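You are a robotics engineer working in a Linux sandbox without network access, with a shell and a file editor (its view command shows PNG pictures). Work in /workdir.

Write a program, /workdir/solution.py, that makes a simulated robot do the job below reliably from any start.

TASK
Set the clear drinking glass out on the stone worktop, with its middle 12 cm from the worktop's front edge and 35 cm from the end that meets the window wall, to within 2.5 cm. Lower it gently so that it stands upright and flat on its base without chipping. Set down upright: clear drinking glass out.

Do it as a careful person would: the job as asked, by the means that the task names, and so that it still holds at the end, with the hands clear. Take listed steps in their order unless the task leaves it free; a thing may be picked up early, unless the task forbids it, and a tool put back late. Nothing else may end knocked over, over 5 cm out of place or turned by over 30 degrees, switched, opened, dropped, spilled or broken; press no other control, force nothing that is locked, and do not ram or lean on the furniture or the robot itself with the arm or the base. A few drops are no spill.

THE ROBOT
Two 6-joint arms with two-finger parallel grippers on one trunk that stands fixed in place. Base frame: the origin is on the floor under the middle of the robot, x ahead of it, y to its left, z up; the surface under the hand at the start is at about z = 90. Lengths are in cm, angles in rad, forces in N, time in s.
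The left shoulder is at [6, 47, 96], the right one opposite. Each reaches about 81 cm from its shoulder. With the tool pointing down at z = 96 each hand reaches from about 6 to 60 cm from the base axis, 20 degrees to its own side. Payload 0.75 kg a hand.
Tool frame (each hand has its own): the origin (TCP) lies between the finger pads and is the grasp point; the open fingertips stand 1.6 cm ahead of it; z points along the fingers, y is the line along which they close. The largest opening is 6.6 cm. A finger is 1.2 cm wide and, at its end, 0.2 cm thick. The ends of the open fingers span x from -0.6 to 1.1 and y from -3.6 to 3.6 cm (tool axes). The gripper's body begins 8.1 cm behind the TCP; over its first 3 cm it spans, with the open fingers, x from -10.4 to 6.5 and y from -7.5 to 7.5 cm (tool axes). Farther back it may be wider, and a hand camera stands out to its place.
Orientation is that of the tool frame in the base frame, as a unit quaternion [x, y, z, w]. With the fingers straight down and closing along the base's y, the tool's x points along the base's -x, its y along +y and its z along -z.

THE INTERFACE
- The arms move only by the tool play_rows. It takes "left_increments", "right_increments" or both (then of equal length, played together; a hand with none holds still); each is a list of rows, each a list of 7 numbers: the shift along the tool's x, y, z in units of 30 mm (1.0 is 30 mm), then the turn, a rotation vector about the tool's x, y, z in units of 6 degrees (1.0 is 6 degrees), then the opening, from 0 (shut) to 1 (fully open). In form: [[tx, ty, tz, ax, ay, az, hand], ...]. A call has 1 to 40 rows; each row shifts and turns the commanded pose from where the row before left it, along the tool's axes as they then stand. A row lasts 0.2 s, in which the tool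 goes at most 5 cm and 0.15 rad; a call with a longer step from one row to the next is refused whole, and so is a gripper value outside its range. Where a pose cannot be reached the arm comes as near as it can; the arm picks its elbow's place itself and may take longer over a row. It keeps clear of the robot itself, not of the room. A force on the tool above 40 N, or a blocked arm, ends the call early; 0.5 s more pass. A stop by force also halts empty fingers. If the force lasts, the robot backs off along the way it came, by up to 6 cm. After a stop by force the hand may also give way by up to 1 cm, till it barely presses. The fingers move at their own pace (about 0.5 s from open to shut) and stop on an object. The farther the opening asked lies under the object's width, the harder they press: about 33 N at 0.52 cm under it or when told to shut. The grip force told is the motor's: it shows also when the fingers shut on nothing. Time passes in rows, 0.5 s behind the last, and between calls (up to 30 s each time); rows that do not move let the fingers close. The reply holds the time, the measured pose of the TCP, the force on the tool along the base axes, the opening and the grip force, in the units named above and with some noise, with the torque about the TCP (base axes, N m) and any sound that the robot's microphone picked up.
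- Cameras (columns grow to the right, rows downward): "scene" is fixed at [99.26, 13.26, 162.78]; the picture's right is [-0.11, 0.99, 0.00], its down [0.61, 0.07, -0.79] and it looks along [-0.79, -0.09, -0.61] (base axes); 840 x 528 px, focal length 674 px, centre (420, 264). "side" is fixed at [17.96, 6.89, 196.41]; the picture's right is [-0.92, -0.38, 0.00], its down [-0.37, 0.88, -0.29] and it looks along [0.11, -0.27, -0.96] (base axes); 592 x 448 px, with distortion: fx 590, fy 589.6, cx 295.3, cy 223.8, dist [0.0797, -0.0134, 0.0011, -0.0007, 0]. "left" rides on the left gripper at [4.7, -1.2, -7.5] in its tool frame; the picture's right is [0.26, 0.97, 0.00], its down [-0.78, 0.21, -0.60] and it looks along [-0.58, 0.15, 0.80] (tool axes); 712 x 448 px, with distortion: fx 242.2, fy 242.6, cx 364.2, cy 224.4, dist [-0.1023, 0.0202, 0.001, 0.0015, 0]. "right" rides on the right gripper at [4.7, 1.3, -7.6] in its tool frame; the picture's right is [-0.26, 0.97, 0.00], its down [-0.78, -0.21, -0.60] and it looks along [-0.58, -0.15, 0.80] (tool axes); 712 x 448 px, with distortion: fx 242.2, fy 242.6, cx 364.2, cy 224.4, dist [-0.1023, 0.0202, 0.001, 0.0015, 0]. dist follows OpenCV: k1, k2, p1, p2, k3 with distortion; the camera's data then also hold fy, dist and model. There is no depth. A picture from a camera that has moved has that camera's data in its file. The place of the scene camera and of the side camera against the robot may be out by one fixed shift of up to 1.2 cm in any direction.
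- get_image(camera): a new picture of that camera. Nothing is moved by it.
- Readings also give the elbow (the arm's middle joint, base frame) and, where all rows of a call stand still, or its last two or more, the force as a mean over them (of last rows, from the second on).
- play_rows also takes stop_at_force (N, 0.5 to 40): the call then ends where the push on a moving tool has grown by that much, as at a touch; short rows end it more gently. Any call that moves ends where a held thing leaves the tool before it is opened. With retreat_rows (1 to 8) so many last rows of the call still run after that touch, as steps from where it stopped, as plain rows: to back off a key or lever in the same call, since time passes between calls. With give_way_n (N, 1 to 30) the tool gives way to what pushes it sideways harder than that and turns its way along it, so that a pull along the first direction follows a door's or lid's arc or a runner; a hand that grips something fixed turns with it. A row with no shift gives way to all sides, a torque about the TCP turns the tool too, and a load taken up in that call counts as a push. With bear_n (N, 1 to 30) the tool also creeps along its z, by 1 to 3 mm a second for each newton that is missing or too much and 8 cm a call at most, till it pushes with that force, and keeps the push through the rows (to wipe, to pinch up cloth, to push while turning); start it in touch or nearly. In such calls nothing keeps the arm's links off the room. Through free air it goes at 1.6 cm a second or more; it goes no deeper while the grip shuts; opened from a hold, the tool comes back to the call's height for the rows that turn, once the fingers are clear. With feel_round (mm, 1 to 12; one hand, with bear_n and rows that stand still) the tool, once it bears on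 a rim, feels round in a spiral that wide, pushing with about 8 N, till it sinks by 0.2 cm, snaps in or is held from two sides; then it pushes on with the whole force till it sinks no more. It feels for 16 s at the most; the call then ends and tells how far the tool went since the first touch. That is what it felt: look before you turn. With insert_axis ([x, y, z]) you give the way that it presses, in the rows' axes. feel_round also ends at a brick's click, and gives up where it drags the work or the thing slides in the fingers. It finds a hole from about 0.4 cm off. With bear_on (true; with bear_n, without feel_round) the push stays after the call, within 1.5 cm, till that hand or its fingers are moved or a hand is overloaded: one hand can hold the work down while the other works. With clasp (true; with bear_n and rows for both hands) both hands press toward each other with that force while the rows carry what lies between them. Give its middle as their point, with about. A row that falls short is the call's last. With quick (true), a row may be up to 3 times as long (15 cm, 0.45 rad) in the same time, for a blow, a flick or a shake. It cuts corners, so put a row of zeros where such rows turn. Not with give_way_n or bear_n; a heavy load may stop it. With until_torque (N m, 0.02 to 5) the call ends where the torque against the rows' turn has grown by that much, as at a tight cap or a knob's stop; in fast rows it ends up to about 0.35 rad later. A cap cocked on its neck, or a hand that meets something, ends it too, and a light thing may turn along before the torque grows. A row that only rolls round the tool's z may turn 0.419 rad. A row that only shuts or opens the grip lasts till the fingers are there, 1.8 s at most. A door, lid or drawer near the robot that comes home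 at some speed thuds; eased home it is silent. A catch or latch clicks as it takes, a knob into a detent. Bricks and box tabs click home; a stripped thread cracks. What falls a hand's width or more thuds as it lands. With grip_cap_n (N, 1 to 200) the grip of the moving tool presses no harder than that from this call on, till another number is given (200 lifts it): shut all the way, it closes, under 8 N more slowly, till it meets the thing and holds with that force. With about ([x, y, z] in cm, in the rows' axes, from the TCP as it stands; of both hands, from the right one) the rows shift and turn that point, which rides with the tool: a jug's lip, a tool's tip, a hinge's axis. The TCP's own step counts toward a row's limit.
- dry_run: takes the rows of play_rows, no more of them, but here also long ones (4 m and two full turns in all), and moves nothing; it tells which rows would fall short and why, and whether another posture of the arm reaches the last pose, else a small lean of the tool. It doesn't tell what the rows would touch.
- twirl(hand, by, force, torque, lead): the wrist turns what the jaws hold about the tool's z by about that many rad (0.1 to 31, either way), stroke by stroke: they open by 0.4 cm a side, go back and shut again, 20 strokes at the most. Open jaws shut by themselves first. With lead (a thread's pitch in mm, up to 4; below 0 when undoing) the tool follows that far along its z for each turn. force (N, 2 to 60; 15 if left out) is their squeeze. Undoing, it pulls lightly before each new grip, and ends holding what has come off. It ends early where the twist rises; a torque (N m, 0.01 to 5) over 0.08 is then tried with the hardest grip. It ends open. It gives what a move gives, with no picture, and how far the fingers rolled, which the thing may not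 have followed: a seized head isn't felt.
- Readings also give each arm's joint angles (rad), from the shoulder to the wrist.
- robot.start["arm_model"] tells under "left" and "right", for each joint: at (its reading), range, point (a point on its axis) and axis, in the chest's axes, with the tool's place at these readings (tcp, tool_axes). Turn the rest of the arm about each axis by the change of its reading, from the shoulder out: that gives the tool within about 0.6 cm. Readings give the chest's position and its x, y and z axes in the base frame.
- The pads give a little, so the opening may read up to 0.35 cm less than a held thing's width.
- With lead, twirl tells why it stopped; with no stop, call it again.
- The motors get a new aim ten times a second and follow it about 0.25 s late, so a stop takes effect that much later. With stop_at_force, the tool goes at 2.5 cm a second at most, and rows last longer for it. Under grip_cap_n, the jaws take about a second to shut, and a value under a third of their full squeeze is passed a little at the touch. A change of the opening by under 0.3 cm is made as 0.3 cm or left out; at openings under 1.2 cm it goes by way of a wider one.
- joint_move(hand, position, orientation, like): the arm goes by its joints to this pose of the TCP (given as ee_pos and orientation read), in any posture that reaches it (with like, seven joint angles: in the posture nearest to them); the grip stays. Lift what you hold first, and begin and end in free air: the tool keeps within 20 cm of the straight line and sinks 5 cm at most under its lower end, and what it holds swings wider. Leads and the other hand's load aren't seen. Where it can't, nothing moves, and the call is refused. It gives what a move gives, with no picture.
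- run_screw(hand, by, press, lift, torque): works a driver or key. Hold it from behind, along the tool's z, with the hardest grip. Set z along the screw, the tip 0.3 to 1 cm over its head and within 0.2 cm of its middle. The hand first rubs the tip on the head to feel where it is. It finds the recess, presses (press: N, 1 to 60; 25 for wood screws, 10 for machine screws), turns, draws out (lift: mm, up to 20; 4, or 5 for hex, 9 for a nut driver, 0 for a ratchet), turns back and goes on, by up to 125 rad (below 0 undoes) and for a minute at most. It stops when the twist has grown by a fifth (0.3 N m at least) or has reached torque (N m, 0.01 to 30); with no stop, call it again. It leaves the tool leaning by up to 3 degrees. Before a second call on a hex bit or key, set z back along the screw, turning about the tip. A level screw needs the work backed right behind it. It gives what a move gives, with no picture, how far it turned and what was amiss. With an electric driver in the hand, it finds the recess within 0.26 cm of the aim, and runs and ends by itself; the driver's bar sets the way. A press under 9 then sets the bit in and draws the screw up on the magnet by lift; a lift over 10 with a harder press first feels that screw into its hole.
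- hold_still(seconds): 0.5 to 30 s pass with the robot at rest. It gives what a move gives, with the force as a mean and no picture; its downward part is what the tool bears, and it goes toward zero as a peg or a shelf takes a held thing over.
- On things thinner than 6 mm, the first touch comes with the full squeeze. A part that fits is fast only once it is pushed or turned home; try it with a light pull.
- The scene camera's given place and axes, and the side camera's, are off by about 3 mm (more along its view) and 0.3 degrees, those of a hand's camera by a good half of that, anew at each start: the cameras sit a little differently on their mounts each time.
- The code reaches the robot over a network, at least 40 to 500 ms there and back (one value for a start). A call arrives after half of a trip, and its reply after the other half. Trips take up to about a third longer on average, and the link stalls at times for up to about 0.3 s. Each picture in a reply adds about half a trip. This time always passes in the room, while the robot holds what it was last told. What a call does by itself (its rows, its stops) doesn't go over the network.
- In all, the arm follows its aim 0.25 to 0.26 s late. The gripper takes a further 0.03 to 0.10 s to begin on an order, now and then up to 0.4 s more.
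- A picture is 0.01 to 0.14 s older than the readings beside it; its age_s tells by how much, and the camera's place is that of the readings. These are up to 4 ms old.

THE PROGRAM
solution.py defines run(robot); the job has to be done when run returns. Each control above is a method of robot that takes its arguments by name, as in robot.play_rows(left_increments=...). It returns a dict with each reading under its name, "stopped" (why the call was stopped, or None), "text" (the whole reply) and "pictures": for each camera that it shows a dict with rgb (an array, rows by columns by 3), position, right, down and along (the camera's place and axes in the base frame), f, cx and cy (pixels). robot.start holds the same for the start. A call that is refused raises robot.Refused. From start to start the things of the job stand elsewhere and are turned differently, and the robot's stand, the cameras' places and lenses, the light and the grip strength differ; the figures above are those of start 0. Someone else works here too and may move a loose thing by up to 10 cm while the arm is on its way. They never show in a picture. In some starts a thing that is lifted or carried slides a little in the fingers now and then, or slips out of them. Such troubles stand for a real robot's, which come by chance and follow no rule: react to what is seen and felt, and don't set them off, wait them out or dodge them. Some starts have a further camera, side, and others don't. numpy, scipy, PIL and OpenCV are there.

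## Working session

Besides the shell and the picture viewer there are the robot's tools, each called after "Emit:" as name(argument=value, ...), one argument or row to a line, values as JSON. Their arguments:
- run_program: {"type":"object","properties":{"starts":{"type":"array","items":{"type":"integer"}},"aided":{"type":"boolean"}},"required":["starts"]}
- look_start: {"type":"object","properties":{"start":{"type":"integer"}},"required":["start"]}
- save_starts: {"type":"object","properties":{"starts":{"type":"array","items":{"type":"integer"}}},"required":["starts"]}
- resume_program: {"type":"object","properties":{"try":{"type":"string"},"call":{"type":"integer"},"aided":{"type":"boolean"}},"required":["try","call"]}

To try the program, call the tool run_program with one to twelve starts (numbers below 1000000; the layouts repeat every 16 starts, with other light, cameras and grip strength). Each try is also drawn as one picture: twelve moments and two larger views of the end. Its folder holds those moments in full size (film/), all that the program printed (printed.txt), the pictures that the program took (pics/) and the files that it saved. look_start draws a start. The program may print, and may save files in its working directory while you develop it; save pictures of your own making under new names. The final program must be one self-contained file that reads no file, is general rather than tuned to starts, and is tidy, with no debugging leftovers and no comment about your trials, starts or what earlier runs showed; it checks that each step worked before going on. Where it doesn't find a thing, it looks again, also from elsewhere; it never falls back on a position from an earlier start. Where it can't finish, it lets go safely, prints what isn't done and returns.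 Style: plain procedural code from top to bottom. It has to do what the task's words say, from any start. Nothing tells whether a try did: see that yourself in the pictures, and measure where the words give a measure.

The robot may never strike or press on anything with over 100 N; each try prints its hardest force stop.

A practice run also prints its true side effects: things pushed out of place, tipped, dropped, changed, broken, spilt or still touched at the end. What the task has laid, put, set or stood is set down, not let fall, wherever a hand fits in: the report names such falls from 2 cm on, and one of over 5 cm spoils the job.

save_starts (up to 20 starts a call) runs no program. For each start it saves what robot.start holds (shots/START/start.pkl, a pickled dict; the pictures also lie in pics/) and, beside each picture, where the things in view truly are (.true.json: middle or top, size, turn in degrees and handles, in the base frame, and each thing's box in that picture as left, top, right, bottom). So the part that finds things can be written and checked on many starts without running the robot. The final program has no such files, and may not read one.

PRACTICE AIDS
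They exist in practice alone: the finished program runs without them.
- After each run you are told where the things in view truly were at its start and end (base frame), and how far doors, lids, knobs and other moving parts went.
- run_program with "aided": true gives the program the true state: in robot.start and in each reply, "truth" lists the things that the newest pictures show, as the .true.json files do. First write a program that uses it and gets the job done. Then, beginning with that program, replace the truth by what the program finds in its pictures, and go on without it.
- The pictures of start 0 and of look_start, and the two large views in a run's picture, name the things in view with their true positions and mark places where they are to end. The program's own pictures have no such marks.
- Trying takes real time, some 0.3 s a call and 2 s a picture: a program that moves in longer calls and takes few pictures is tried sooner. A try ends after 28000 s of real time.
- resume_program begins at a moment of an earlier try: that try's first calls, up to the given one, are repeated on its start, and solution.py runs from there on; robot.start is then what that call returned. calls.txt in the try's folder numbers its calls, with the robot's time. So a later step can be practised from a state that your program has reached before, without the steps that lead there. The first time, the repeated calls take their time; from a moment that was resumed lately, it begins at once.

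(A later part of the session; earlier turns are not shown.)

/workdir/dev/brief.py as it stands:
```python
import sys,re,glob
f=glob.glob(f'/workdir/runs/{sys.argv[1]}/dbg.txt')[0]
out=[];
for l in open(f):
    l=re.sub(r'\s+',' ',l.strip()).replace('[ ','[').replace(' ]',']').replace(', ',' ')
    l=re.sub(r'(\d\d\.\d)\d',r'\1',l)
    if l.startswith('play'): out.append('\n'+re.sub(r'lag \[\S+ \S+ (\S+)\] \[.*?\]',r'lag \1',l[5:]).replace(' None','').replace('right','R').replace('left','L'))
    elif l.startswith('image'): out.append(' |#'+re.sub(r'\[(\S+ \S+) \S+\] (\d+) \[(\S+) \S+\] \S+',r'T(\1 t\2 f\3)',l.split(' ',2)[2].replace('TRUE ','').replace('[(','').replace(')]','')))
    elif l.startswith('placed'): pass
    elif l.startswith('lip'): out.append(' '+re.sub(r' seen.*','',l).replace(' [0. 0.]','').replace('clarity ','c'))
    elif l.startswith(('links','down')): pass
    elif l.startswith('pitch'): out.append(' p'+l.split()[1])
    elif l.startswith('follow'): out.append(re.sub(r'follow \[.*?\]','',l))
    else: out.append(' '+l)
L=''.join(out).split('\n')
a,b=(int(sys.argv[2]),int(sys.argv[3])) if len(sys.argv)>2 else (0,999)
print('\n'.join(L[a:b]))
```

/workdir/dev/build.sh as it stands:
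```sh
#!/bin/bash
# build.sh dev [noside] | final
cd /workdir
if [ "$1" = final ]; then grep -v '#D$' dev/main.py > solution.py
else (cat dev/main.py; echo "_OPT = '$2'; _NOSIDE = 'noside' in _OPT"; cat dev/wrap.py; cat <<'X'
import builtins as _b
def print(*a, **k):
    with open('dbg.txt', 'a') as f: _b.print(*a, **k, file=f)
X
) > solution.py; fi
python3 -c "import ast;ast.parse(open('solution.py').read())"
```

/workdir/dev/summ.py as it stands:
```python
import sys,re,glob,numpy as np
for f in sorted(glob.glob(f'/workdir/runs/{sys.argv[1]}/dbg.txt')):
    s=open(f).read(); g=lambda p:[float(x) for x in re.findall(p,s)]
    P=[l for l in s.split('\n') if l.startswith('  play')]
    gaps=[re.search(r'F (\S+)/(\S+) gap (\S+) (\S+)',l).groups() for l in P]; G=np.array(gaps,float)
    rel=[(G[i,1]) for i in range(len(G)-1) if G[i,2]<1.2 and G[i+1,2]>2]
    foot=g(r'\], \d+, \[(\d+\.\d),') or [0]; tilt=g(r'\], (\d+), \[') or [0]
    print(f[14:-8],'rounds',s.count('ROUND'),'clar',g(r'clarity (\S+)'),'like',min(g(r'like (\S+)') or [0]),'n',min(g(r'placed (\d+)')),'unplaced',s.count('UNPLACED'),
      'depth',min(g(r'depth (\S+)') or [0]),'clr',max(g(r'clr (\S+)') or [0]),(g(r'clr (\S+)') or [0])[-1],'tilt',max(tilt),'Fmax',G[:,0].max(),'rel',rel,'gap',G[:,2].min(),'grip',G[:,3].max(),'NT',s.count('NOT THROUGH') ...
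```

```bash
cd /workdir && dev/build.sh final && cp solution.py dev/final_v2.py && cd dev && python3 summ.py '020_*'; for s in 121 120 1; do echo == $s; python3 brief.py 020_start$s | grep -E 'depth' | sed -E 's/like \S+ //g; s/gap \S+ \S+ //; s/(clr \S+).*/\1/; s/\[[^]]*\] //' | cut -c1-150; done
```

```text
020_start1 rounds 3 clar [0.76, 0.73, 0.8, 0.74, 0.79, 0.17, 0.59, 0.75, 0.66, 0.82] like 0.31 n 75.0 unplaced 0 depth 0.81 clr 1.88 -0.04 tilt 5.0 Fmax 27.0 rel [np.float64(10.0), np.float64(13.0)] gap 0.29 grip 24.4 NT 0 edge ['0.53', '0.57'] Done , 0.4 cm
020_start120 rounds 2 clar [0.35, 0.74, 0.77, 0.16, 0.72, 0.77, 0.76, 0.63] like 0.23 n 93.0 unplaced 0 depth 1.59 clr 1.81 0.02 tilt 4.0 Fmax 31.0 rel [np.float64(11.0)] gap 0.26 grip 33.6 NT 0 edge ['0.56', '0.55'] Done , 0.3 cm
020_start121 rounds 1 clar [0.67, 0.86, 0.83, 0.64] like 0.2 n 103.0 unplaced 0 depth 1.03 clr 1.61 -0.01 tilt 9.0 Fmax 31.0 rel [np.float64(10.0)] gap 0.3 grip 33.8 NT 0 edge ['0.51', '0.53'] Done , 0.2 cm
== 121
R 29.1 lag -3.17 F 20/-3 |#20 T(48.6 -1.7 t4 f91.5) [-4.1 -0.2] [-4.3 -0.2] [1.5 -2.] [-9.8 -1.2] depth 1.19 clr 1.46
R 34.5 lag -1.99 F 20/-3 |#22 T(46.4 -12.2 t9 f91.0) [-4.1 -7.7] [-4. -8.] [-4. -7.9] [-4. -10.3] depth 1.03 clr 1.21
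R 39.7 lag -1.42 F 16/-3 |#24 T(44.0 -23.6 t1 f91.5) [0.1 -0.7] depth 1.03 clr 1.51
R 43.8 lag -1. F 16/1 |#26 T(42.2 -34.9 t0 f91.6) [-0.1 0.1] [-0.1 0.] [-0. 0.] [-7. 8.6] depth 1.04 clr 1.61
R 48.5 lag -0.63 F 12/2 |#29 T(42.2 -34.9 t0 f91.1) [-0.5 -0.1] depth 1.04 clr 1.14
R 50.8 lag -0.25 F 8/3 |#31 T(42.1 -35.0 t1 f90.9) [-0.4 -0.3] depth 1.04 clr 0.95
R 53.9 lag -0.03 F 6/4 |#33 T(42.1 -35.1 t1 f90.4) [-0.7 -0.5] depth 1.04 clr 0.36
R 56.2 lag 0.2 F 5/4 |#35 T(42.1 -35.1 t1 f90.2) [-0.9 -0.6] depth 1.04 clr 0.19
R 58.5 lag 0.22 F 6/5 |#37 T(42.2 -35.1 t1 f90.0) [-1.1 -0.6] depth 1.04 clr 0.03
R 60.9 lag 0.37 F 11/10 |#39 T(42.2 -35.0 t1 f90.0) [-1.3 -0.4] depth 1.05 clr -0.01
== 120
R 39.6 lag -2.7 F 15/-7 |#32 T(35.3 -0.3 t2 f91.4) [-0.4 -1.5] [-0.4 -1.5] [-1.1 -1.1] [-5. 0.6] depth 2.27 clr 1.50
R 44.2 lag -1.61 F 21/-1 |#34 T(36.0 -10.1 t1 f91.8) [-0.5 -0.9] depth 2.27 clr 1.81
R 47.8 lag -1.07 F 19/-0 |#36 T(37.0 -20.2 t4 f91.1) [-1.8 -3.4] [-2. -3.5] [1.7 -4.3] [-6.2 0.7] depth 2.27 clr 1.35
R 52.5 lag -0.67 F 15/-2 |#38 T(38.0 -29.9 t4 f90.5) [-2.4 -3.] depth 1.59 clr 0.67
R 55.4 lag -0.06 F 15/-7 |#41 T(37.5 -30.6 t1 f91.0) [-0.6 -0.7] depth 1.60 clr 1.05
R 57.5 lag 0.19 F 4/1 |#43 T(37.5 -30.6 t1 f90.7) [-0.4 -0.1] depth 1.60 clr 0.81
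R 60.4 lag 0.43 F 6/5 |#45 T(37.7 -30.4 t1 f90.1) [-0.7 -0.3] depth 1.60 clr 0.19
R 62.5 lag 0.45 F 5/5 |#47 T(37.7 -30.4 t1 f90.0) [-0.7 -0.3] depth 1.60 clr 0.04
R 64.7 lag 0.58 F 12/11 |#49 T(37.7 -30.4 t0 f90.0) [-0.6 0.2] depth 1.62 clr 0.02
== 1
R 26.8 lag -2.6 F 18/-2 |#19 T(49.2 -12.7 t4 f91.4) [0.3 -3.8] [0.4 -3.9] [-2.7 -1.4] [-3. -2.2] depth 2.37 clr 1.50
R 31.5 lag -1.56 F 20/0 |#21 T(46.0 -21.3 t0 f90.4) [-0.3 -0.4] depth 0.81 clr 0.32
R 35.4 lag -1.15 F 18/3 |#24 T(46.1 -21.3 t1 f90.0) [-1. -0.8] depth 0.82 clr -0.07
R 38.5 lag -0.39 F 15/7 |#26 T(46.1 -21.3 t1 f90.0) [-1.2 -0.3] depth 0.82 clr -0.08
R 40.9 lag 0. F 17/10 |#28 T(46.1 -21.3 t1 f90.0) [-1.4 -0.2] depth 0.83 clr -0.09
R 72.8 lag -2.41 F 14/-6 |#54 T(50.4 -17.6 t4 f91.0) [-0.8 -4.3] depth 2.26 clr 1.05
R 76.0 lag -1.52 F 20/0 |#56 T(46.4 -23.7 t1 f91.9) [-0.4 -0.8] depth 2.28 clr 1.88
R 79.2 lag -1.04 F 15/-3 |#58 T(42.9 -30.1 t5 f91.2) [-4.6 -2.2] depth 2.17 clr 1.36
R 82.7 lag -0.13 F 17/-8 |#61 T(42.2 -30.6 t2 f91.6) [-1.5 -1.] depth 2.19 clr 1.62
R 85.4 lag -0.09 F 16/-8 |#63 T(42.2 -30.7 t1 f90.9) [-0. 0.2] depth 2.20 clr 0.99
R 88.5 lag 0.19 F 3/3 |#65 T(42.3 -30.6 t1 f90.4) [-0.2 0.1] depth 2.19 clr 0.41
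R 91.0 lag 0.27 F 4/4 |#67 T(42.4 -30.5 t1 f90.0) [-0.3 0.1] depth 2.19 clr 0.07
R 93.2 lag 0.35 F 9/8 |#69 T(42.4 -30.5 t0 f90.0) [-0.8 0.4] depth 2.20 clr -0.04
R 95.5 lag 0.53 F 14/13 |#71 T(42.4 -30.5 t0 f90.0) [-0.8 0.4] depth 2.20 clr -0.04
```

```bash
cd /workdir && cmp solution.py dev/final_v2.py && grep -nE '#D|_OPT|DBG|open\(|pickle|truth' solution.py; awk 'length>120' solution.py | wc -l; diff dev/final_v1.py solution.py
```

```text
0
25a26
> SURE_GLASS = 0.6        # under this likeness the glass is also sought lower in the fingers
649c650,653
<     seen, seen_axis, likeness = follow_glass(hold["seen"], view, lip, axis)
---
>     fits = [follow_glass(hold["seen"], view, lip, axis)]
>     if fits[0][2] < SURE_GLASS:
>         fits += [follow_glass(hold["seen"], view, lip - slide * axis, axis) for slide in (1.0, 2.0, 3.0)]
>     seen, seen_axis, likeness = max(fits, key=lambda fit: fit[2])
707,708c711,715
<         if count < 2 and (height > 1.0 or np.hypot(axis[0], axis[1]) > MOST_TILT):
<             steer_glass(robot, arm, lip, axis, np.r_[lip[:2], max(lip[2] - step, hold["rest"] + 0.6)], 1.0)
---
>         hangs_askew = height > 0.4 and np.hypot(axis[0], axis[1]) > MOST_TILT
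>         if count < 2 and (height > 1.0 or hangs_askew):
>             rebound = max(sag(arm) - 1.0, 0)    # held back by friction, and freed as the joints turn
>             target_z = max(lip[2] - step, hold["rest"] + 0.6) - rebound
>             steer_glass(robot, arm, lip, axis, np.r_[lip[:2], target_z], 1.0)
```

Emit:
run_program(
  starts=[3200,3201,3202,3203,3204,3205,3206,3207],
  aided=false,
)

```text
start 3200: the program ran to its end; ended at 63 s after 42 calls; force stops 0; side effects: none; picture: runs/021_start3200/film.png
truly, at the start (base frame, cm): tumbler middle [39.6, -11.7, 94.6], turned -152.0 degrees; front worktop top [38.5, 35.0, 90.0], turned -90.0 degrees; front right knob middle [57.7, 61.5, 91.6], turned to 0.0 degrees (shut 0.0, open 160.0); oven temperature dial middle [23.7, 56.5, 80.6], turned to 0.0 degrees (shut 0.0, open 260.0); back right knob middle [57.7, 69.5, 91.6], turned to 0.0 degrees (shut 0.0, open 160.0); back left knob middle [57.7, 77.5, 91.6], turned to 0.0 degrees (shut 0.0, open 160.0); golden pancake middle [74.9, 60.9, 96.0]; serving plate middle [65.8, 19.5, 93.0], turned -90.0 degrees; small dark pancake middle [59.2, -27.8, 92.9]; top kitchen unit drawer middle [49.7, 15.8, 77.8], slid to 0.0 (shut 0.0, open 47.5); frying pan middle [84.2, 59.3, 97.7], turned -4.0 degrees; front left knob middle [57.7, 85.5, 91.6], turned to 0.0 degrees (shut 0.0, open 160.0); butter pat middle [58.8, -10.9, 93.2]
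truly, at the end (base frame, cm): tumbler middle [37.4, -29.9, 94.6], turned -164.0 degrees; front worktop top [38.5, 35.0, 90.0], turned -90.0 degrees; front right knob middle [57.7, 61.5, 91.6], turned to 0.0 degrees (shut 0.0, open 160.0); oven temperature dial middle [23.7, 56.5, 80.6], turned to 0.0 degrees (shut 0.0, open 260.0); back right knob middle [57.7, 69.5, 91.6], turned to 0.0 degrees (shut 0.0, open 160.0); strawberry middle [62.0, -48.7, 93.3], turned -157.0 degrees; small dark pancake middle [59.2, -27.8, 92.9]; strawberry middle [62.8, -45.5, 93.0], turned -86.0 degrees; strawberry middle [64.2, -43.4, 93.7], turned -30.0 degrees; strawberry middle [65.7, -46.9, 95.6], turned -73.0 degrees; back left knob middle [57.7, 77.5, 91.6], turned to 0.0 degrees (shut 0.0, open 160.0); bowl of strawberries middle [65.0, -48.0, 93.4], turned -90.0 degrees; strawberry middle [66.2, -51.0, 95.4], turned 96.0 degrees; strawberry middle [65.3, -48.4, 92.3], turned 139.0 degrees; strawberry middle [65.0, -51.4, 93.2], turned 153.0 degrees; golden pancake middle [74.9, 60.9, 96.0]
truly, parts that move: front right knob turns from 0 (shut) to 160 (open) degrees: 0 at the start, 0 to 0 on the way, 0 at the end; oven temperature dial turns from 0 (shut) to 260 (open) degrees: 0 at the start, 0 to 0 on the way, 0 at the end; back right knob turns from 0 (shut) to 160 (open) degrees: 0 at the start, 0 to 0 on the way, 0 at the end; back left knob turns from 0 (shut) to 160 (open) degrees: 0 at the start, 0 to 0 on the way, 0 at the end; top kitchen unit drawer slides from 0 (shut) to 475 (open) mm: 0 at the start, 0 to 0 on the way, 0 at the end; front left knob turns from 0 (shut) to 160 (open) degrees: 0 at the start, 0 to 0 on the way, 0 at the end
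Done: the glass stands upright, 0.2 cm from its place.

start 3201: the program ran to its end; ended at 71 s after 45 calls; force stops 0; side effects: none; picture: runs/021_start3201/film.png
truly, at the start (base frame, cm): tumbler middle [49.0, -12.8, 94.6], turned -89.0 degrees; front worktop top [43.5, 35.0, 90.0], turned -90.0 degrees; front right knob middle [62.7, 61.5, 91.6], turned to 0.0 degrees (shut 0.0, open 160.0); oven temperature dial middle [28.7, 56.5, 80.6], turned to 0.0 degrees (shut 0.0, open 260.0); small dark pancake middle [64.2, -27.8, 92.9]; back right knob middle [62.7, 69.5, 91.6], turned to 0.0 degrees (shut 0.0, open 160.0); strawberry middle [67.0, -48.7, 93.3], turned -157.0 degrees; strawberry middle [67.8, -45.5, 93.0], turned -86.0 degrees; strawberry middle [69.2, -43.4, 93.7], turned -30.0 degrees; cooling rack middle [70.0, -27.5, 90.8], turned -88.0 degrees; strawberry middle [70.7, -46.9, 95.6], turned -73.0 degrees; bowl of strawberries middle [70.0, -48.0, 93.4], turned -90.0 degrees; butter pat middle [63.8, -10.9, 93.2]; strawberry middle [70.3, -48.4, 92.3], turned 139.0 degrees; strawberry middle [71.2, -51.0, 95.4], turned 96.0 degrees; butter dish middle [63.5, -9.5, 92.8], turned -90.0 degrees
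truly, at the end (base frame, cm): tumbler middle [42.7, -30.0, 94.6], turned -99.0 degrees; front worktop top [43.5, 35.0, 90.0], turned -90.0 degrees; front right knob middle [62.7, 61.5, 91.6], turned to 0.0 degrees (shut 0.0, open 160.0); oven temperature dial middle [28.7, 56.5, 80.6], turned to 0.0 degrees (shut 0.0, open 260.0); back right knob middle [62.7, 69.5, 91.6], turned to 0.0 degrees (shut 0.0, open 160.0); strawberry middle [67.0, -48.7, 93.3], turned -157.0 degrees; small dark pancake middle [64.2, -27.8, 92.9]; strawberry middle [67.8, -45.5, 93.0], turned -86.0 degrees; strawberry middle [69.2, -43.4, 93.7], turned -30.0 degrees; strawberry middle [70.7, -46.9, 95.6], turned -73.0 degrees; bowl of strawberries middle [70.0, -48.0, 93.4], turned -90.0 degrees; strawberry middle [71.2, -51.0, 95.4], turned 96.0 degrees; strawberry middle [70.0, -51.4, 93.2], turned 153.0 degrees; strawberry middle [70.3, -48.4, 92.3], turned 139.0 degrees; back left knob middle [62.7, 77.5, 91.6], turned to 0.0 degrees (shut 0.0, open 160.0); strawberry middle [72.0, -44.9, 93.0], turned -78.0 degrees
truly, parts that move: front right knob turns from 0 (shut) to 160 (open) degrees: 0 at the start, 0 to 0 on the way, 0 at the end; oven temperature dial turns from 0 (shut) to 260 (open) degrees: 0 at the start, 0 to 0 on the way, 0 at the end; back right knob turns from 0 (shut) to 160 (open) degrees: 0 at the start, 0 to 0 on the way, 0 at the end; back left knob turns from 0 (shut) to 160 (open) degrees: 0 at the start, 0 to 0 on the way, 0 at the end
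Done: the glass stands upright, 0.2 cm from its place.

start 3202: the program ran to its end; ended at 91 s after 64 calls; force stops 0; side effects: none; picture: runs/021_start3202/film.png
truly, at the start (base frame, cm): tumbler middle [38.8, -6.6, 94.6], turned 102.0 degrees; front worktop top [38.5, 35.0, 90.0], turned -90.0 degrees; front right knob middle [57.7, 61.5, 91.6], turned to 0.0 degrees (shut 0.0, open 160.0); oven temperature dial middle [23.7, 56.5, 80.6], turned to 0.0 degrees (shut 0.0, open 260.0); small dark pancake middle [59.2, -27.8, 92.9]; strawberry middle [62.0, -48.7, 93.3], turned -157.0 degrees; strawberry middle [62.8, -45.6, 93.0], turned -86.0 degrees; strawberry middle [64.2, -43.5, 93.7], turned -30.0 degrees; strawberry middle [65.7, -46.9, 95.6], turned -73.0 degrees; golden pancake middle [74.9, 60.9, 96.0]; bowl of strawberries middle [65.0, -48.0, 93.4], turned -90.0 degrees; strawberry middle [65.3, -48.4, 92.3], turned 139.0 degrees; strawberry middle [66.2, -51.0, 95.4], turned 96.0 degrees; strawberry middle [65.0, -51.4, 93.2], turned 153.0 degrees; serving plate middle [65.8, 19.5, 93.0], turned -90.0 degrees; strawberry middle [67.0, -44.9, 93.0], turned -78.0 degrees
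truly, at the end (base frame, cm): tumbler middle [37.7, -29.8, 94.6], turned 86.0 degrees; front worktop top [38.5, 35.0, 90.0], turned -90.0 degrees; front right knob middle [57.7, 61.5, 91.6], turned to 0.0 degrees (shut 0.0, open 160.0); strawberry middle [62.0, -48.7, 93.3], turned -157.0 degrees; small dark pancake middle [59.2, -27.8, 92.9]; strawberry middle [62.8, -45.6, 93.0], turned -86.0 degrees; strawberry middle [64.2, -43.5, 93.7], turned -30.0 degrees; strawberry middle [65.7, -46.9, 95.6], turned -73.0 degrees; bowl of strawberries middle [65.0, -48.0, 93.4], turned -90.0 degrees; oven temperature dial middle [23.7, 56.5, 80.6], turned to 0.0 degrees (shut 0.0, open 260.0); strawberry middle [66.2, -51.0, 95.4], turned 96.0 degrees; strawberry middle [65.3, -48.4, 92.3], turned 139.0 degrees; strawberry middle [65.0, -51.4, 93.2], turned 153.0 degrees; strawberry middle [67.0, -44.9, 93.0], turned -78.0 degrees; strawberry middle [68.0, -48.9, 93.2], turned 14.0 degrees; cooling rack middle [65.0, -27.5, 90.8], turned -88.0 degrees
truly, parts that move: front right knob turns from 0 (shut) to 160 (open) degrees: 0 at the start, 0 to 0 on the way, 0 at the end; oven temperature dial turns from 0 (shut) to 260 (open) degrees: 0 at the start, 0 to 0 on the way, 0 at the end; top kitchen unit drawer slides from 0 (shut) to 475 (open) mm: 0 at the start, 0 to 0 on the way, 0 at the end; second kitchen unit drawer slides from 0 (shut) to 475 (open) mm: 0 at the start, 0 to 0 on the way, 0 at the end; back right knob turns from 0 (shut) to 160 (open) degrees: 0 at the start, 0 to 0 on the way, 0 at the end; back left knob turns from 0 (shut) to 160 (open) degrees: 0 at the start, 0 to 0 on the way, 0 at the end
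Done: the glass stands upright, 0.3 cm from its place.

start 3203: the program ran to its end; ended at 66 s after 48 calls; force stops 0; side effects: none; picture: runs/021_start3203/film.png
truly, at the start (base frame, cm): tumbler middle [35.2, -18.3, 94.6], turned 35.0 degrees; front worktop top [38.5, 30.0, 90.0], turned -90.0 degrees; oven temperature dial middle [23.7, 51.5, 80.6], turned to 0.0 degrees (shut 0.0, open 260.0); front right knob middle [57.7, 56.5, 91.6], turned to 0.0 degrees (shut 0.0, open 160.0); small dark pancake middle [59.2, -32.8, 92.9]; back right knob middle [57.7, 64.5, 91.6], turned to 0.0 degrees (shut 0.0, open 160.0); butter pat middle [58.8, -16.0, 93.2]; butter dish middle [58.5, -14.5, 92.8], turned -90.0 degrees; butter pat middle [58.3, -13.1, 93.2]; cooling rack middle [65.0, -32.5, 90.8], turned -88.0 degrees
truly, at the end (base frame, cm): tumbler middle [37.5, -34.9, 94.6], turned 27.0 degrees; front worktop top [38.5, 30.0, 90.0], turned -90.0 degrees; small dark pancake middle [59.2, -32.8, 92.9]; oven temperature dial middle [23.7, 51.5, 80.6], turned to 0.0 degrees (shut 0.0, open 260.0); strawberry middle [62.0, -53.7, 93.3], turned -157.0 degrees; strawberry middle [62.7, -50.6, 93.0], turned -86.0 degrees; strawberry middle [64.2, -48.5, 93.7], turned -30.0 degrees; strawberry middle [65.7, -51.9, 95.6], turned -73.0 degrees; front right knob middle [57.7, 56.5, 91.6], turned to 0.0 degrees (shut 0.0, open 160.0); bowl of strawberries middle [65.0, -53.0, 93.4], turned -90.0 degrees; cooling rack middle [65.0, -32.5, 90.8], turned -88.0 degrees; strawberry middle [66.2, -56.0, 95.4], turned 96.0 degrees; strawberry middle [65.3, -53.4, 92.3], turned 139.0 degrees; strawberry middle [67.0, -49.9, 93.0], turned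 -78.0 degrees; strawberry middle [65.0, -56.4, 93.2], turned 153.0 degrees; back right knob middle [57.7, 64.5, 91.6], turned to 0.0 degrees (shut 0.0, open 160.0)
truly, parts that move: oven temperature dial turns from 0 (shut) to 260 (open) degrees: 0 at the start, 0 to 0 on the way, 0 at the end; front right knob turns from 0 (shut) to 160 (open) degrees: 0 at the start, 0 to 0 on the way, 0 at the end; back right knob turns from 0 (shut) to 160 (open) degrees: 0 at the start, 0 to 0 on the way, 0 at the end; top kitchen unit drawer slides from 0 (shut) to 475 (open) mm: 0 at the start, 0 to 0 on the way, 0 at the end; back left knob turns from 0 (shut) to 160 (open) degrees: 0 at the start, 0 to 0 on the way, 0 at the end
Done: the glass stands upright, 0.2 cm from its place.

start 3204: the program ran to its end; ended at 72 s after 55 calls; force stops 0; side effects: none; picture: runs/021_start3204/film.png
truly, at the start (base frame, cm): tumbler middle [41.2, -10.0, 94.6], turned -67.0 degrees; front worktop top [43.5, 35.0, 90.0], turned -90.0 degrees; oven temperature dial middle [28.7, 56.5, 80.6], turned to 0.0 degrees (shut 0.0, open 260.0); front right knob middle [62.7, 61.5, 91.6], turned to 0.0 degrees (shut 0.0, open 160.0); back left knob middle [62.7, 77.5, 91.6], turned to 0.0 degrees (shut 0.0, open 160.0); serving plate middle [70.8, 19.5, 93.0], turned -90.0 degrees; top kitchen unit drawer middle [54.7, 15.8, 77.8], slid to 0.0 (shut 0.0, open 47.5); golden pancake middle [79.9, 60.9, 96.0]
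truly, at the end (base frame, cm): tumbler middle [42.5, -30.2, 94.6], turned -98.0 degrees; front worktop top [43.5, 35.0, 90.0], turned -90.0 degrees; oven temperature dial middle [28.7, 56.5, 80.6], turned to 0.0 degrees (shut 0.0, open 260.0); front right knob middle [62.7, 61.5, 91.6], turned to 0.0 degrees (shut 0.0, open 160.0); strawberry middle [67.0, -48.7, 93.3], turned -157.0 degrees; small dark pancake middle [64.2, -27.8, 92.9]; strawberry middle [67.8, -45.6, 93.0], turned -86.0 degrees; back left knob middle [62.7, 77.5, 91.6], turned to 0.0 degrees (shut 0.0, open 160.0); strawberry middle [69.2, -43.5, 93.7], turned -30.0 degrees; strawberry middle [70.7, -46.9, 95.6], turned -73.0 degrees; bowl of strawberries middle [70.0, -48.0, 93.4], turned -90.0 degrees; strawberry middle [71.2, -51.0, 95.4], turned 96.0 degrees; strawberry middle [70.0, -51.4, 93.2], turned 153.0 degrees; strawberry middle [70.3, -48.4, 92.3], turned 139.0 degrees; serving plate middle [70.8, 19.5, 93.0], turned -90.0 degrees; strawberry middle [72.0, -44.9, 93.0], turned -78.0 degrees
truly, parts that move: oven temperature dial turns from 0 (shut) to 260 (open) degrees: 0 at the start, 0 to 0 on the way, 0 at the end; front right knob turns from 0 (shut) to 160 (open) degrees: 0 at the start, 0 to 0 on the way, 0 at the end; back left knob turns from 0 (shut) to 160 (open) degrees: 0 at the start, 0 to 0 on the way, 0 at the end; top kitchen unit drawer slides from 0 (shut) to 475 (open) mm: 0 at the start, 0 to 0 on the way, 0 at the end; back right knob turns from 0 (shut) to 160 (open) degrees: 0 at the start, 0 to 0 on the way, 0 at the end
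Done: the glass stands upright, 0.2 cm from its place.

start 3205: the program ran to its end; ended at 71 s after 45 calls; force stops 0; side effects: none; picture: runs/021_start3205/film.png
truly, at the start (base frame, cm): tumbler middle [49.6, -4.7, 94.6], turned -24.0 degrees; front worktop top [48.5, 35.0, 90.0], turned -90.0 degrees; oven temperature dial middle [33.7, 56.5, 80.6], turned to 0.0 degrees (shut 0.0, open 260.0); front right knob middle [67.7, 61.5, 91.6], turned to 0.0 degrees (shut 0.0, open 160.0); back right knob middle [67.7, 69.5, 91.6], turned to 0.0 degrees (shut 0.0, open 160.0); back left knob middle [67.7, 77.5, 91.6], turned to 0.0 degrees (shut 0.0, open 160.0); oven mode dial middle [33.7, 90.5, 80.6], turned to 0.0 degrees (shut 0.0, open 270.0); front left knob middle [67.7, 85.5, 91.6], turned to 0.0 degrees (shut 0.0, open 160.0); small dark pancake middle [69.2, -27.8, 92.9]
truly, at the end (base frame, cm): tumbler middle [47.7, -30.3, 94.6], turned -42.0 degrees; front worktop top [48.5, 35.0, 90.0], turned -90.0 degrees; oven temperature dial middle [33.7, 56.5, 80.6], turned to 0.0 degrees (shut 0.0, open 260.0); front right knob middle [67.7, 61.5, 91.6], turned to 0.0 degrees (shut 0.0, open 160.0); back right knob middle [67.7, 69.5, 91.6], turned to 0.0 degrees (shut 0.0, open 160.0); back left knob middle [67.7, 77.5, 91.6], turned to 0.0 degrees (shut 0.0, open 160.0); oven mode dial middle [33.7, 90.5, 80.6], turned to 0.0 degrees (shut 0.0, open 270.0); front left knob middle [67.7, 85.5, 91.6], turned to 0.0 degrees (shut 0.0, open 160.0); small dark pancake middle [69.2, -27.8, 92.9]; strawberry middle [72.0, -48.7, 93.3], turned -157.0 degrees; strawberry middle [72.8, -45.6, 93.0], turned -86.0 degrees;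 strawberry middle [74.2, -43.5, 93.7], turned -30.0 degrees; strawberry middle [75.7, -46.9, 95.6], turned -73.0 degrees
truly, parts that move: oven temperature dial turns from 0 (shut) to 260 (open) degrees: 0 at the start, 0 to 0 on the way, 0 at the end; front right knob turns from 0 (shut) to 160 (open) degrees: 0 at the start, 0 to 0 on the way, 0 at the end; back right knob turns from 0 (shut) to 160 (open) degrees: 0 at the start, 0 to 0 on the way, 0 at the end; back left knob turns from 0 (shut) to 160 (open) degrees: 0 at the start, 0 to 0 on the way, 0 at the end; oven mode dial turns from 0 (shut) to 270 (open) degrees: 0 at the start, 0 to 0 on the way, 0 at the end; front left knob turns from 0 (shut) to 160 (open) degrees: 0 at the start, 0 to 0 on the way, 0 at the end; top kitchen unit drawer slides from 0 (shut) to 475 (open) mm: 0 at the start, 0 to 0 on the way, 0 at the end
Done: the glass stands upright, 0.2 cm from its place.

start 3206: the program ran to its end; ended at 77 s after 55 calls; force stops 0; side effects: none; picture: runs/021_start3206/film.png
truly, at the start (base frame, cm): tumbler middle [37.4, -7.8, 94.6], turned 112.0 degrees; front worktop top [43.5, 35.0, 90.0], turned -90.0 degrees; oven temperature dial middle [28.7, 56.5, 80.6], turned to 0.0 degrees (shut 0.0, open 260.0); front right knob middle [62.7, 61.5, 91.6], turned to 0.0 degrees (shut 0.0, open 160.0); small dark pancake middle [64.2, -27.8, 92.9]; strawberry middle [67.0, -48.7, 93.3], turned -157.0 degrees; strawberry middle [67.8, -45.5, 93.0], turned -86.0 degrees; strawberry middle [69.2, -43.4, 93.7], turned -30.0 degrees; strawberry middle [70.7, -46.9, 95.6], turned -73.0 degrees; bowl of strawberries middle [70.0, -48.0, 93.4], turned -90.0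 degrees; cooling rack middle [70.0, -27.5, 90.8], turned -88.0 degrees; strawberry middle [70.3, -48.4, 92.3], turned 139.0 degrees; strawberry middle [70.0, -51.4, 93.2], turned 153.0 degrees; strawberry middle [71.2, -51.0, 95.4], turned 96.0 degrees; strawberry middle [72.0, -44.9, 93.0], turned -78.0 degrees; butter pat middle [63.8, -10.9, 93.2]
truly, at the end (base frame, cm): tumbler middle [42.3, -30.1, 94.6], turned 95.0 degrees; front worktop top [43.5, 35.0, 90.0], turned -90.0 degrees; oven temperature dial middle [28.7, 56.5, 80.6], turned to 0.0 degrees (shut 0.0, open 260.0); front right knob middle [62.7, 61.5, 91.6], turned to 0.0 degrees (shut 0.0, open 160.0); strawberry middle [67.0, -48.7, 93.3], turned -157.0 degrees; small dark pancake middle [64.2, -27.8, 92.9]; strawberry middle [67.8, -45.5, 93.0], turned -86.0 degrees; strawberry middle [69.2, -43.4, 93.7], turned -30.0 degrees; strawberry middle [70.7, -46.9, 95.6], turned -73.0 degrees; back left knob middle [62.7, 77.5, 91.6], turned to 0.0 degrees (shut 0.0, open 160.0); bowl of strawberries middle [70.0, -48.0, 93.4], turned -90.0 degrees; strawberry middle [71.2, -51.0, 95.4], turned 96.0 degrees; strawberry middle [70.0, -51.4, 93.2], turned 153.0 degrees; strawberry middle [70.3, -48.4, 92.3], turned 139.0 degrees; strawberry middle [72.0, -44.9, 93.0], turned -78.0 degrees; golden pancake middle [79.9, 60.9, 96.0]
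truly, parts that move: oven temperature dial turns from 0 (shut) to 260 (open) degrees: 0 at the start, 0 to 0 on the way, 0 at the end; front right knob turns from 0 (shut) to 160 (open) degrees: 0 at the start, 0 to 0 on the way, 0 at the end; back left knob turns from 0 (shut) to 160 (open) degrees: 0 at the start, 0 to 0 on the way, 0 at the end; top kitchen unit drawer slides from 0 (shut) to 475 (open) mm: 0 at the start, 0 to 0 on the way, 0 at the end; second kitchen unit drawer slides from 0 (shut) to 475 (open) mm: 0 at the start, 0 to 0 on the way, 0 at the end; back right knob turns from 0 (shut) to 160 (open) degrees: 0 at the start, 0 to 0 on the way, 0 at the end
Done: the glass stands upright, 0.2 cm from its place.

start 3207: the program ran to its end; ended at 65 s after 44 calls; force stops 0; side effects: none; picture: runs/021_start3207/film.png
truly, at the start (base frame, cm): tumbler middle [43.4, -5.5, 94.6], turned -8.0 degrees; front worktop top [38.5, 35.0, 90.0], turned -90.0 degrees; front right knob middle [57.7, 61.5, 91.6], turned to 0.0 degrees (shut 0.0, open 160.0); oven temperature dial middle [23.7, 56.5, 80.6], turned to 0.0 degrees (shut 0.0, open 260.0); back left knob middle [57.7, 77.5, 91.6], turned to 0.0 degrees (shut 0.0, open 160.0); golden pancake middle [74.9, 60.9, 96.0]; serving plate middle [65.8, 19.5, 93.0], turned -90.0 degrees; top kitchen unit drawer middle [49.7, 15.8, 77.8], slid to 0.0 (shut 0.0, open 47.5); small dark pancake middle [59.2, -27.8, 92.9]; frying pan middle [84.2, 59.3, 97.7], turned -4.0 degrees; front left knob middle [57.7, 85.5, 91.6], turned to 0.0 degrees (shut 0.0, open 160.0)
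truly, at the end (base frame, cm): tumbler middle [37.9, -30.6, 94.6], turned -29.0 degrees; front worktop top [38.5, 35.0, 90.0], turned -90.0 degrees; front right knob middle [57.7, 61.5, 91.6], turned to 0.0 degrees (shut 0.0, open 160.0); oven temperature dial middle [23.7, 56.5, 80.6], turned to 0.0 degrees (shut 0.0, open 260.0); strawberry middle [62.0, -48.7, 93.3], turned -157.0 degrees; small dark pancake middle [59.2, -27.8, 92.9]; strawberry middle [62.8, -45.6, 93.0], turned -86.0 degrees; strawberry middle [64.2, -43.5, 93.7], turned -30.0 degrees; strawberry middle [65.7, -46.9, 95.6], turned -73.0 degrees; bowl of strawberries middle [65.0, -48.0, 93.4], turned -90.0 degrees; strawberry middle [66.2, -51.0, 95.4], turned 96.0 degrees; back left knob middle [57.7, 77.5, 91.6], turned to 0.0 degrees (shut 0.0, open 160.0); strawberry middle [65.0, -51.4, 93.2], turned 153.0 degrees; strawberry middle [65.3, -48.4, 92.3], turned 139.0 degrees; strawberry middle [67.0, -44.9, 93.0], turned -78.0 degrees; golden pancake middle [74.9, 60.9, 96.0]
truly, parts that move: front right knob turns from 0 (shut) to 160 (open) degrees: 0 at the start, 0 to 0 on the way, 0 at the end; oven temperature dial turns from 0 (shut) to 260 (open) degrees: 0 at the start, 0 to 0 on the way, 0 at the end; back left knob turns from 0 (shut) to 160 (open) degrees: 0 at the start, 0 to 0 on the way, 0 at the end; top kitchen unit drawer slides from 0 (shut) to 475 (open) mm: 0 at the start, 0 to 0 on the way, 0 at the end; front left knob turns from 0 (shut) to 160 (open) degrees: 0 at the start, 0 to 0 on the way, 0 at the end; back right knob turns from 0 (shut) to 160 (open) degrees: 0 at the start, 0 to 0 on the way, 0 at the end
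Done: the glass stands upright, 0.6 cm from its place.
```

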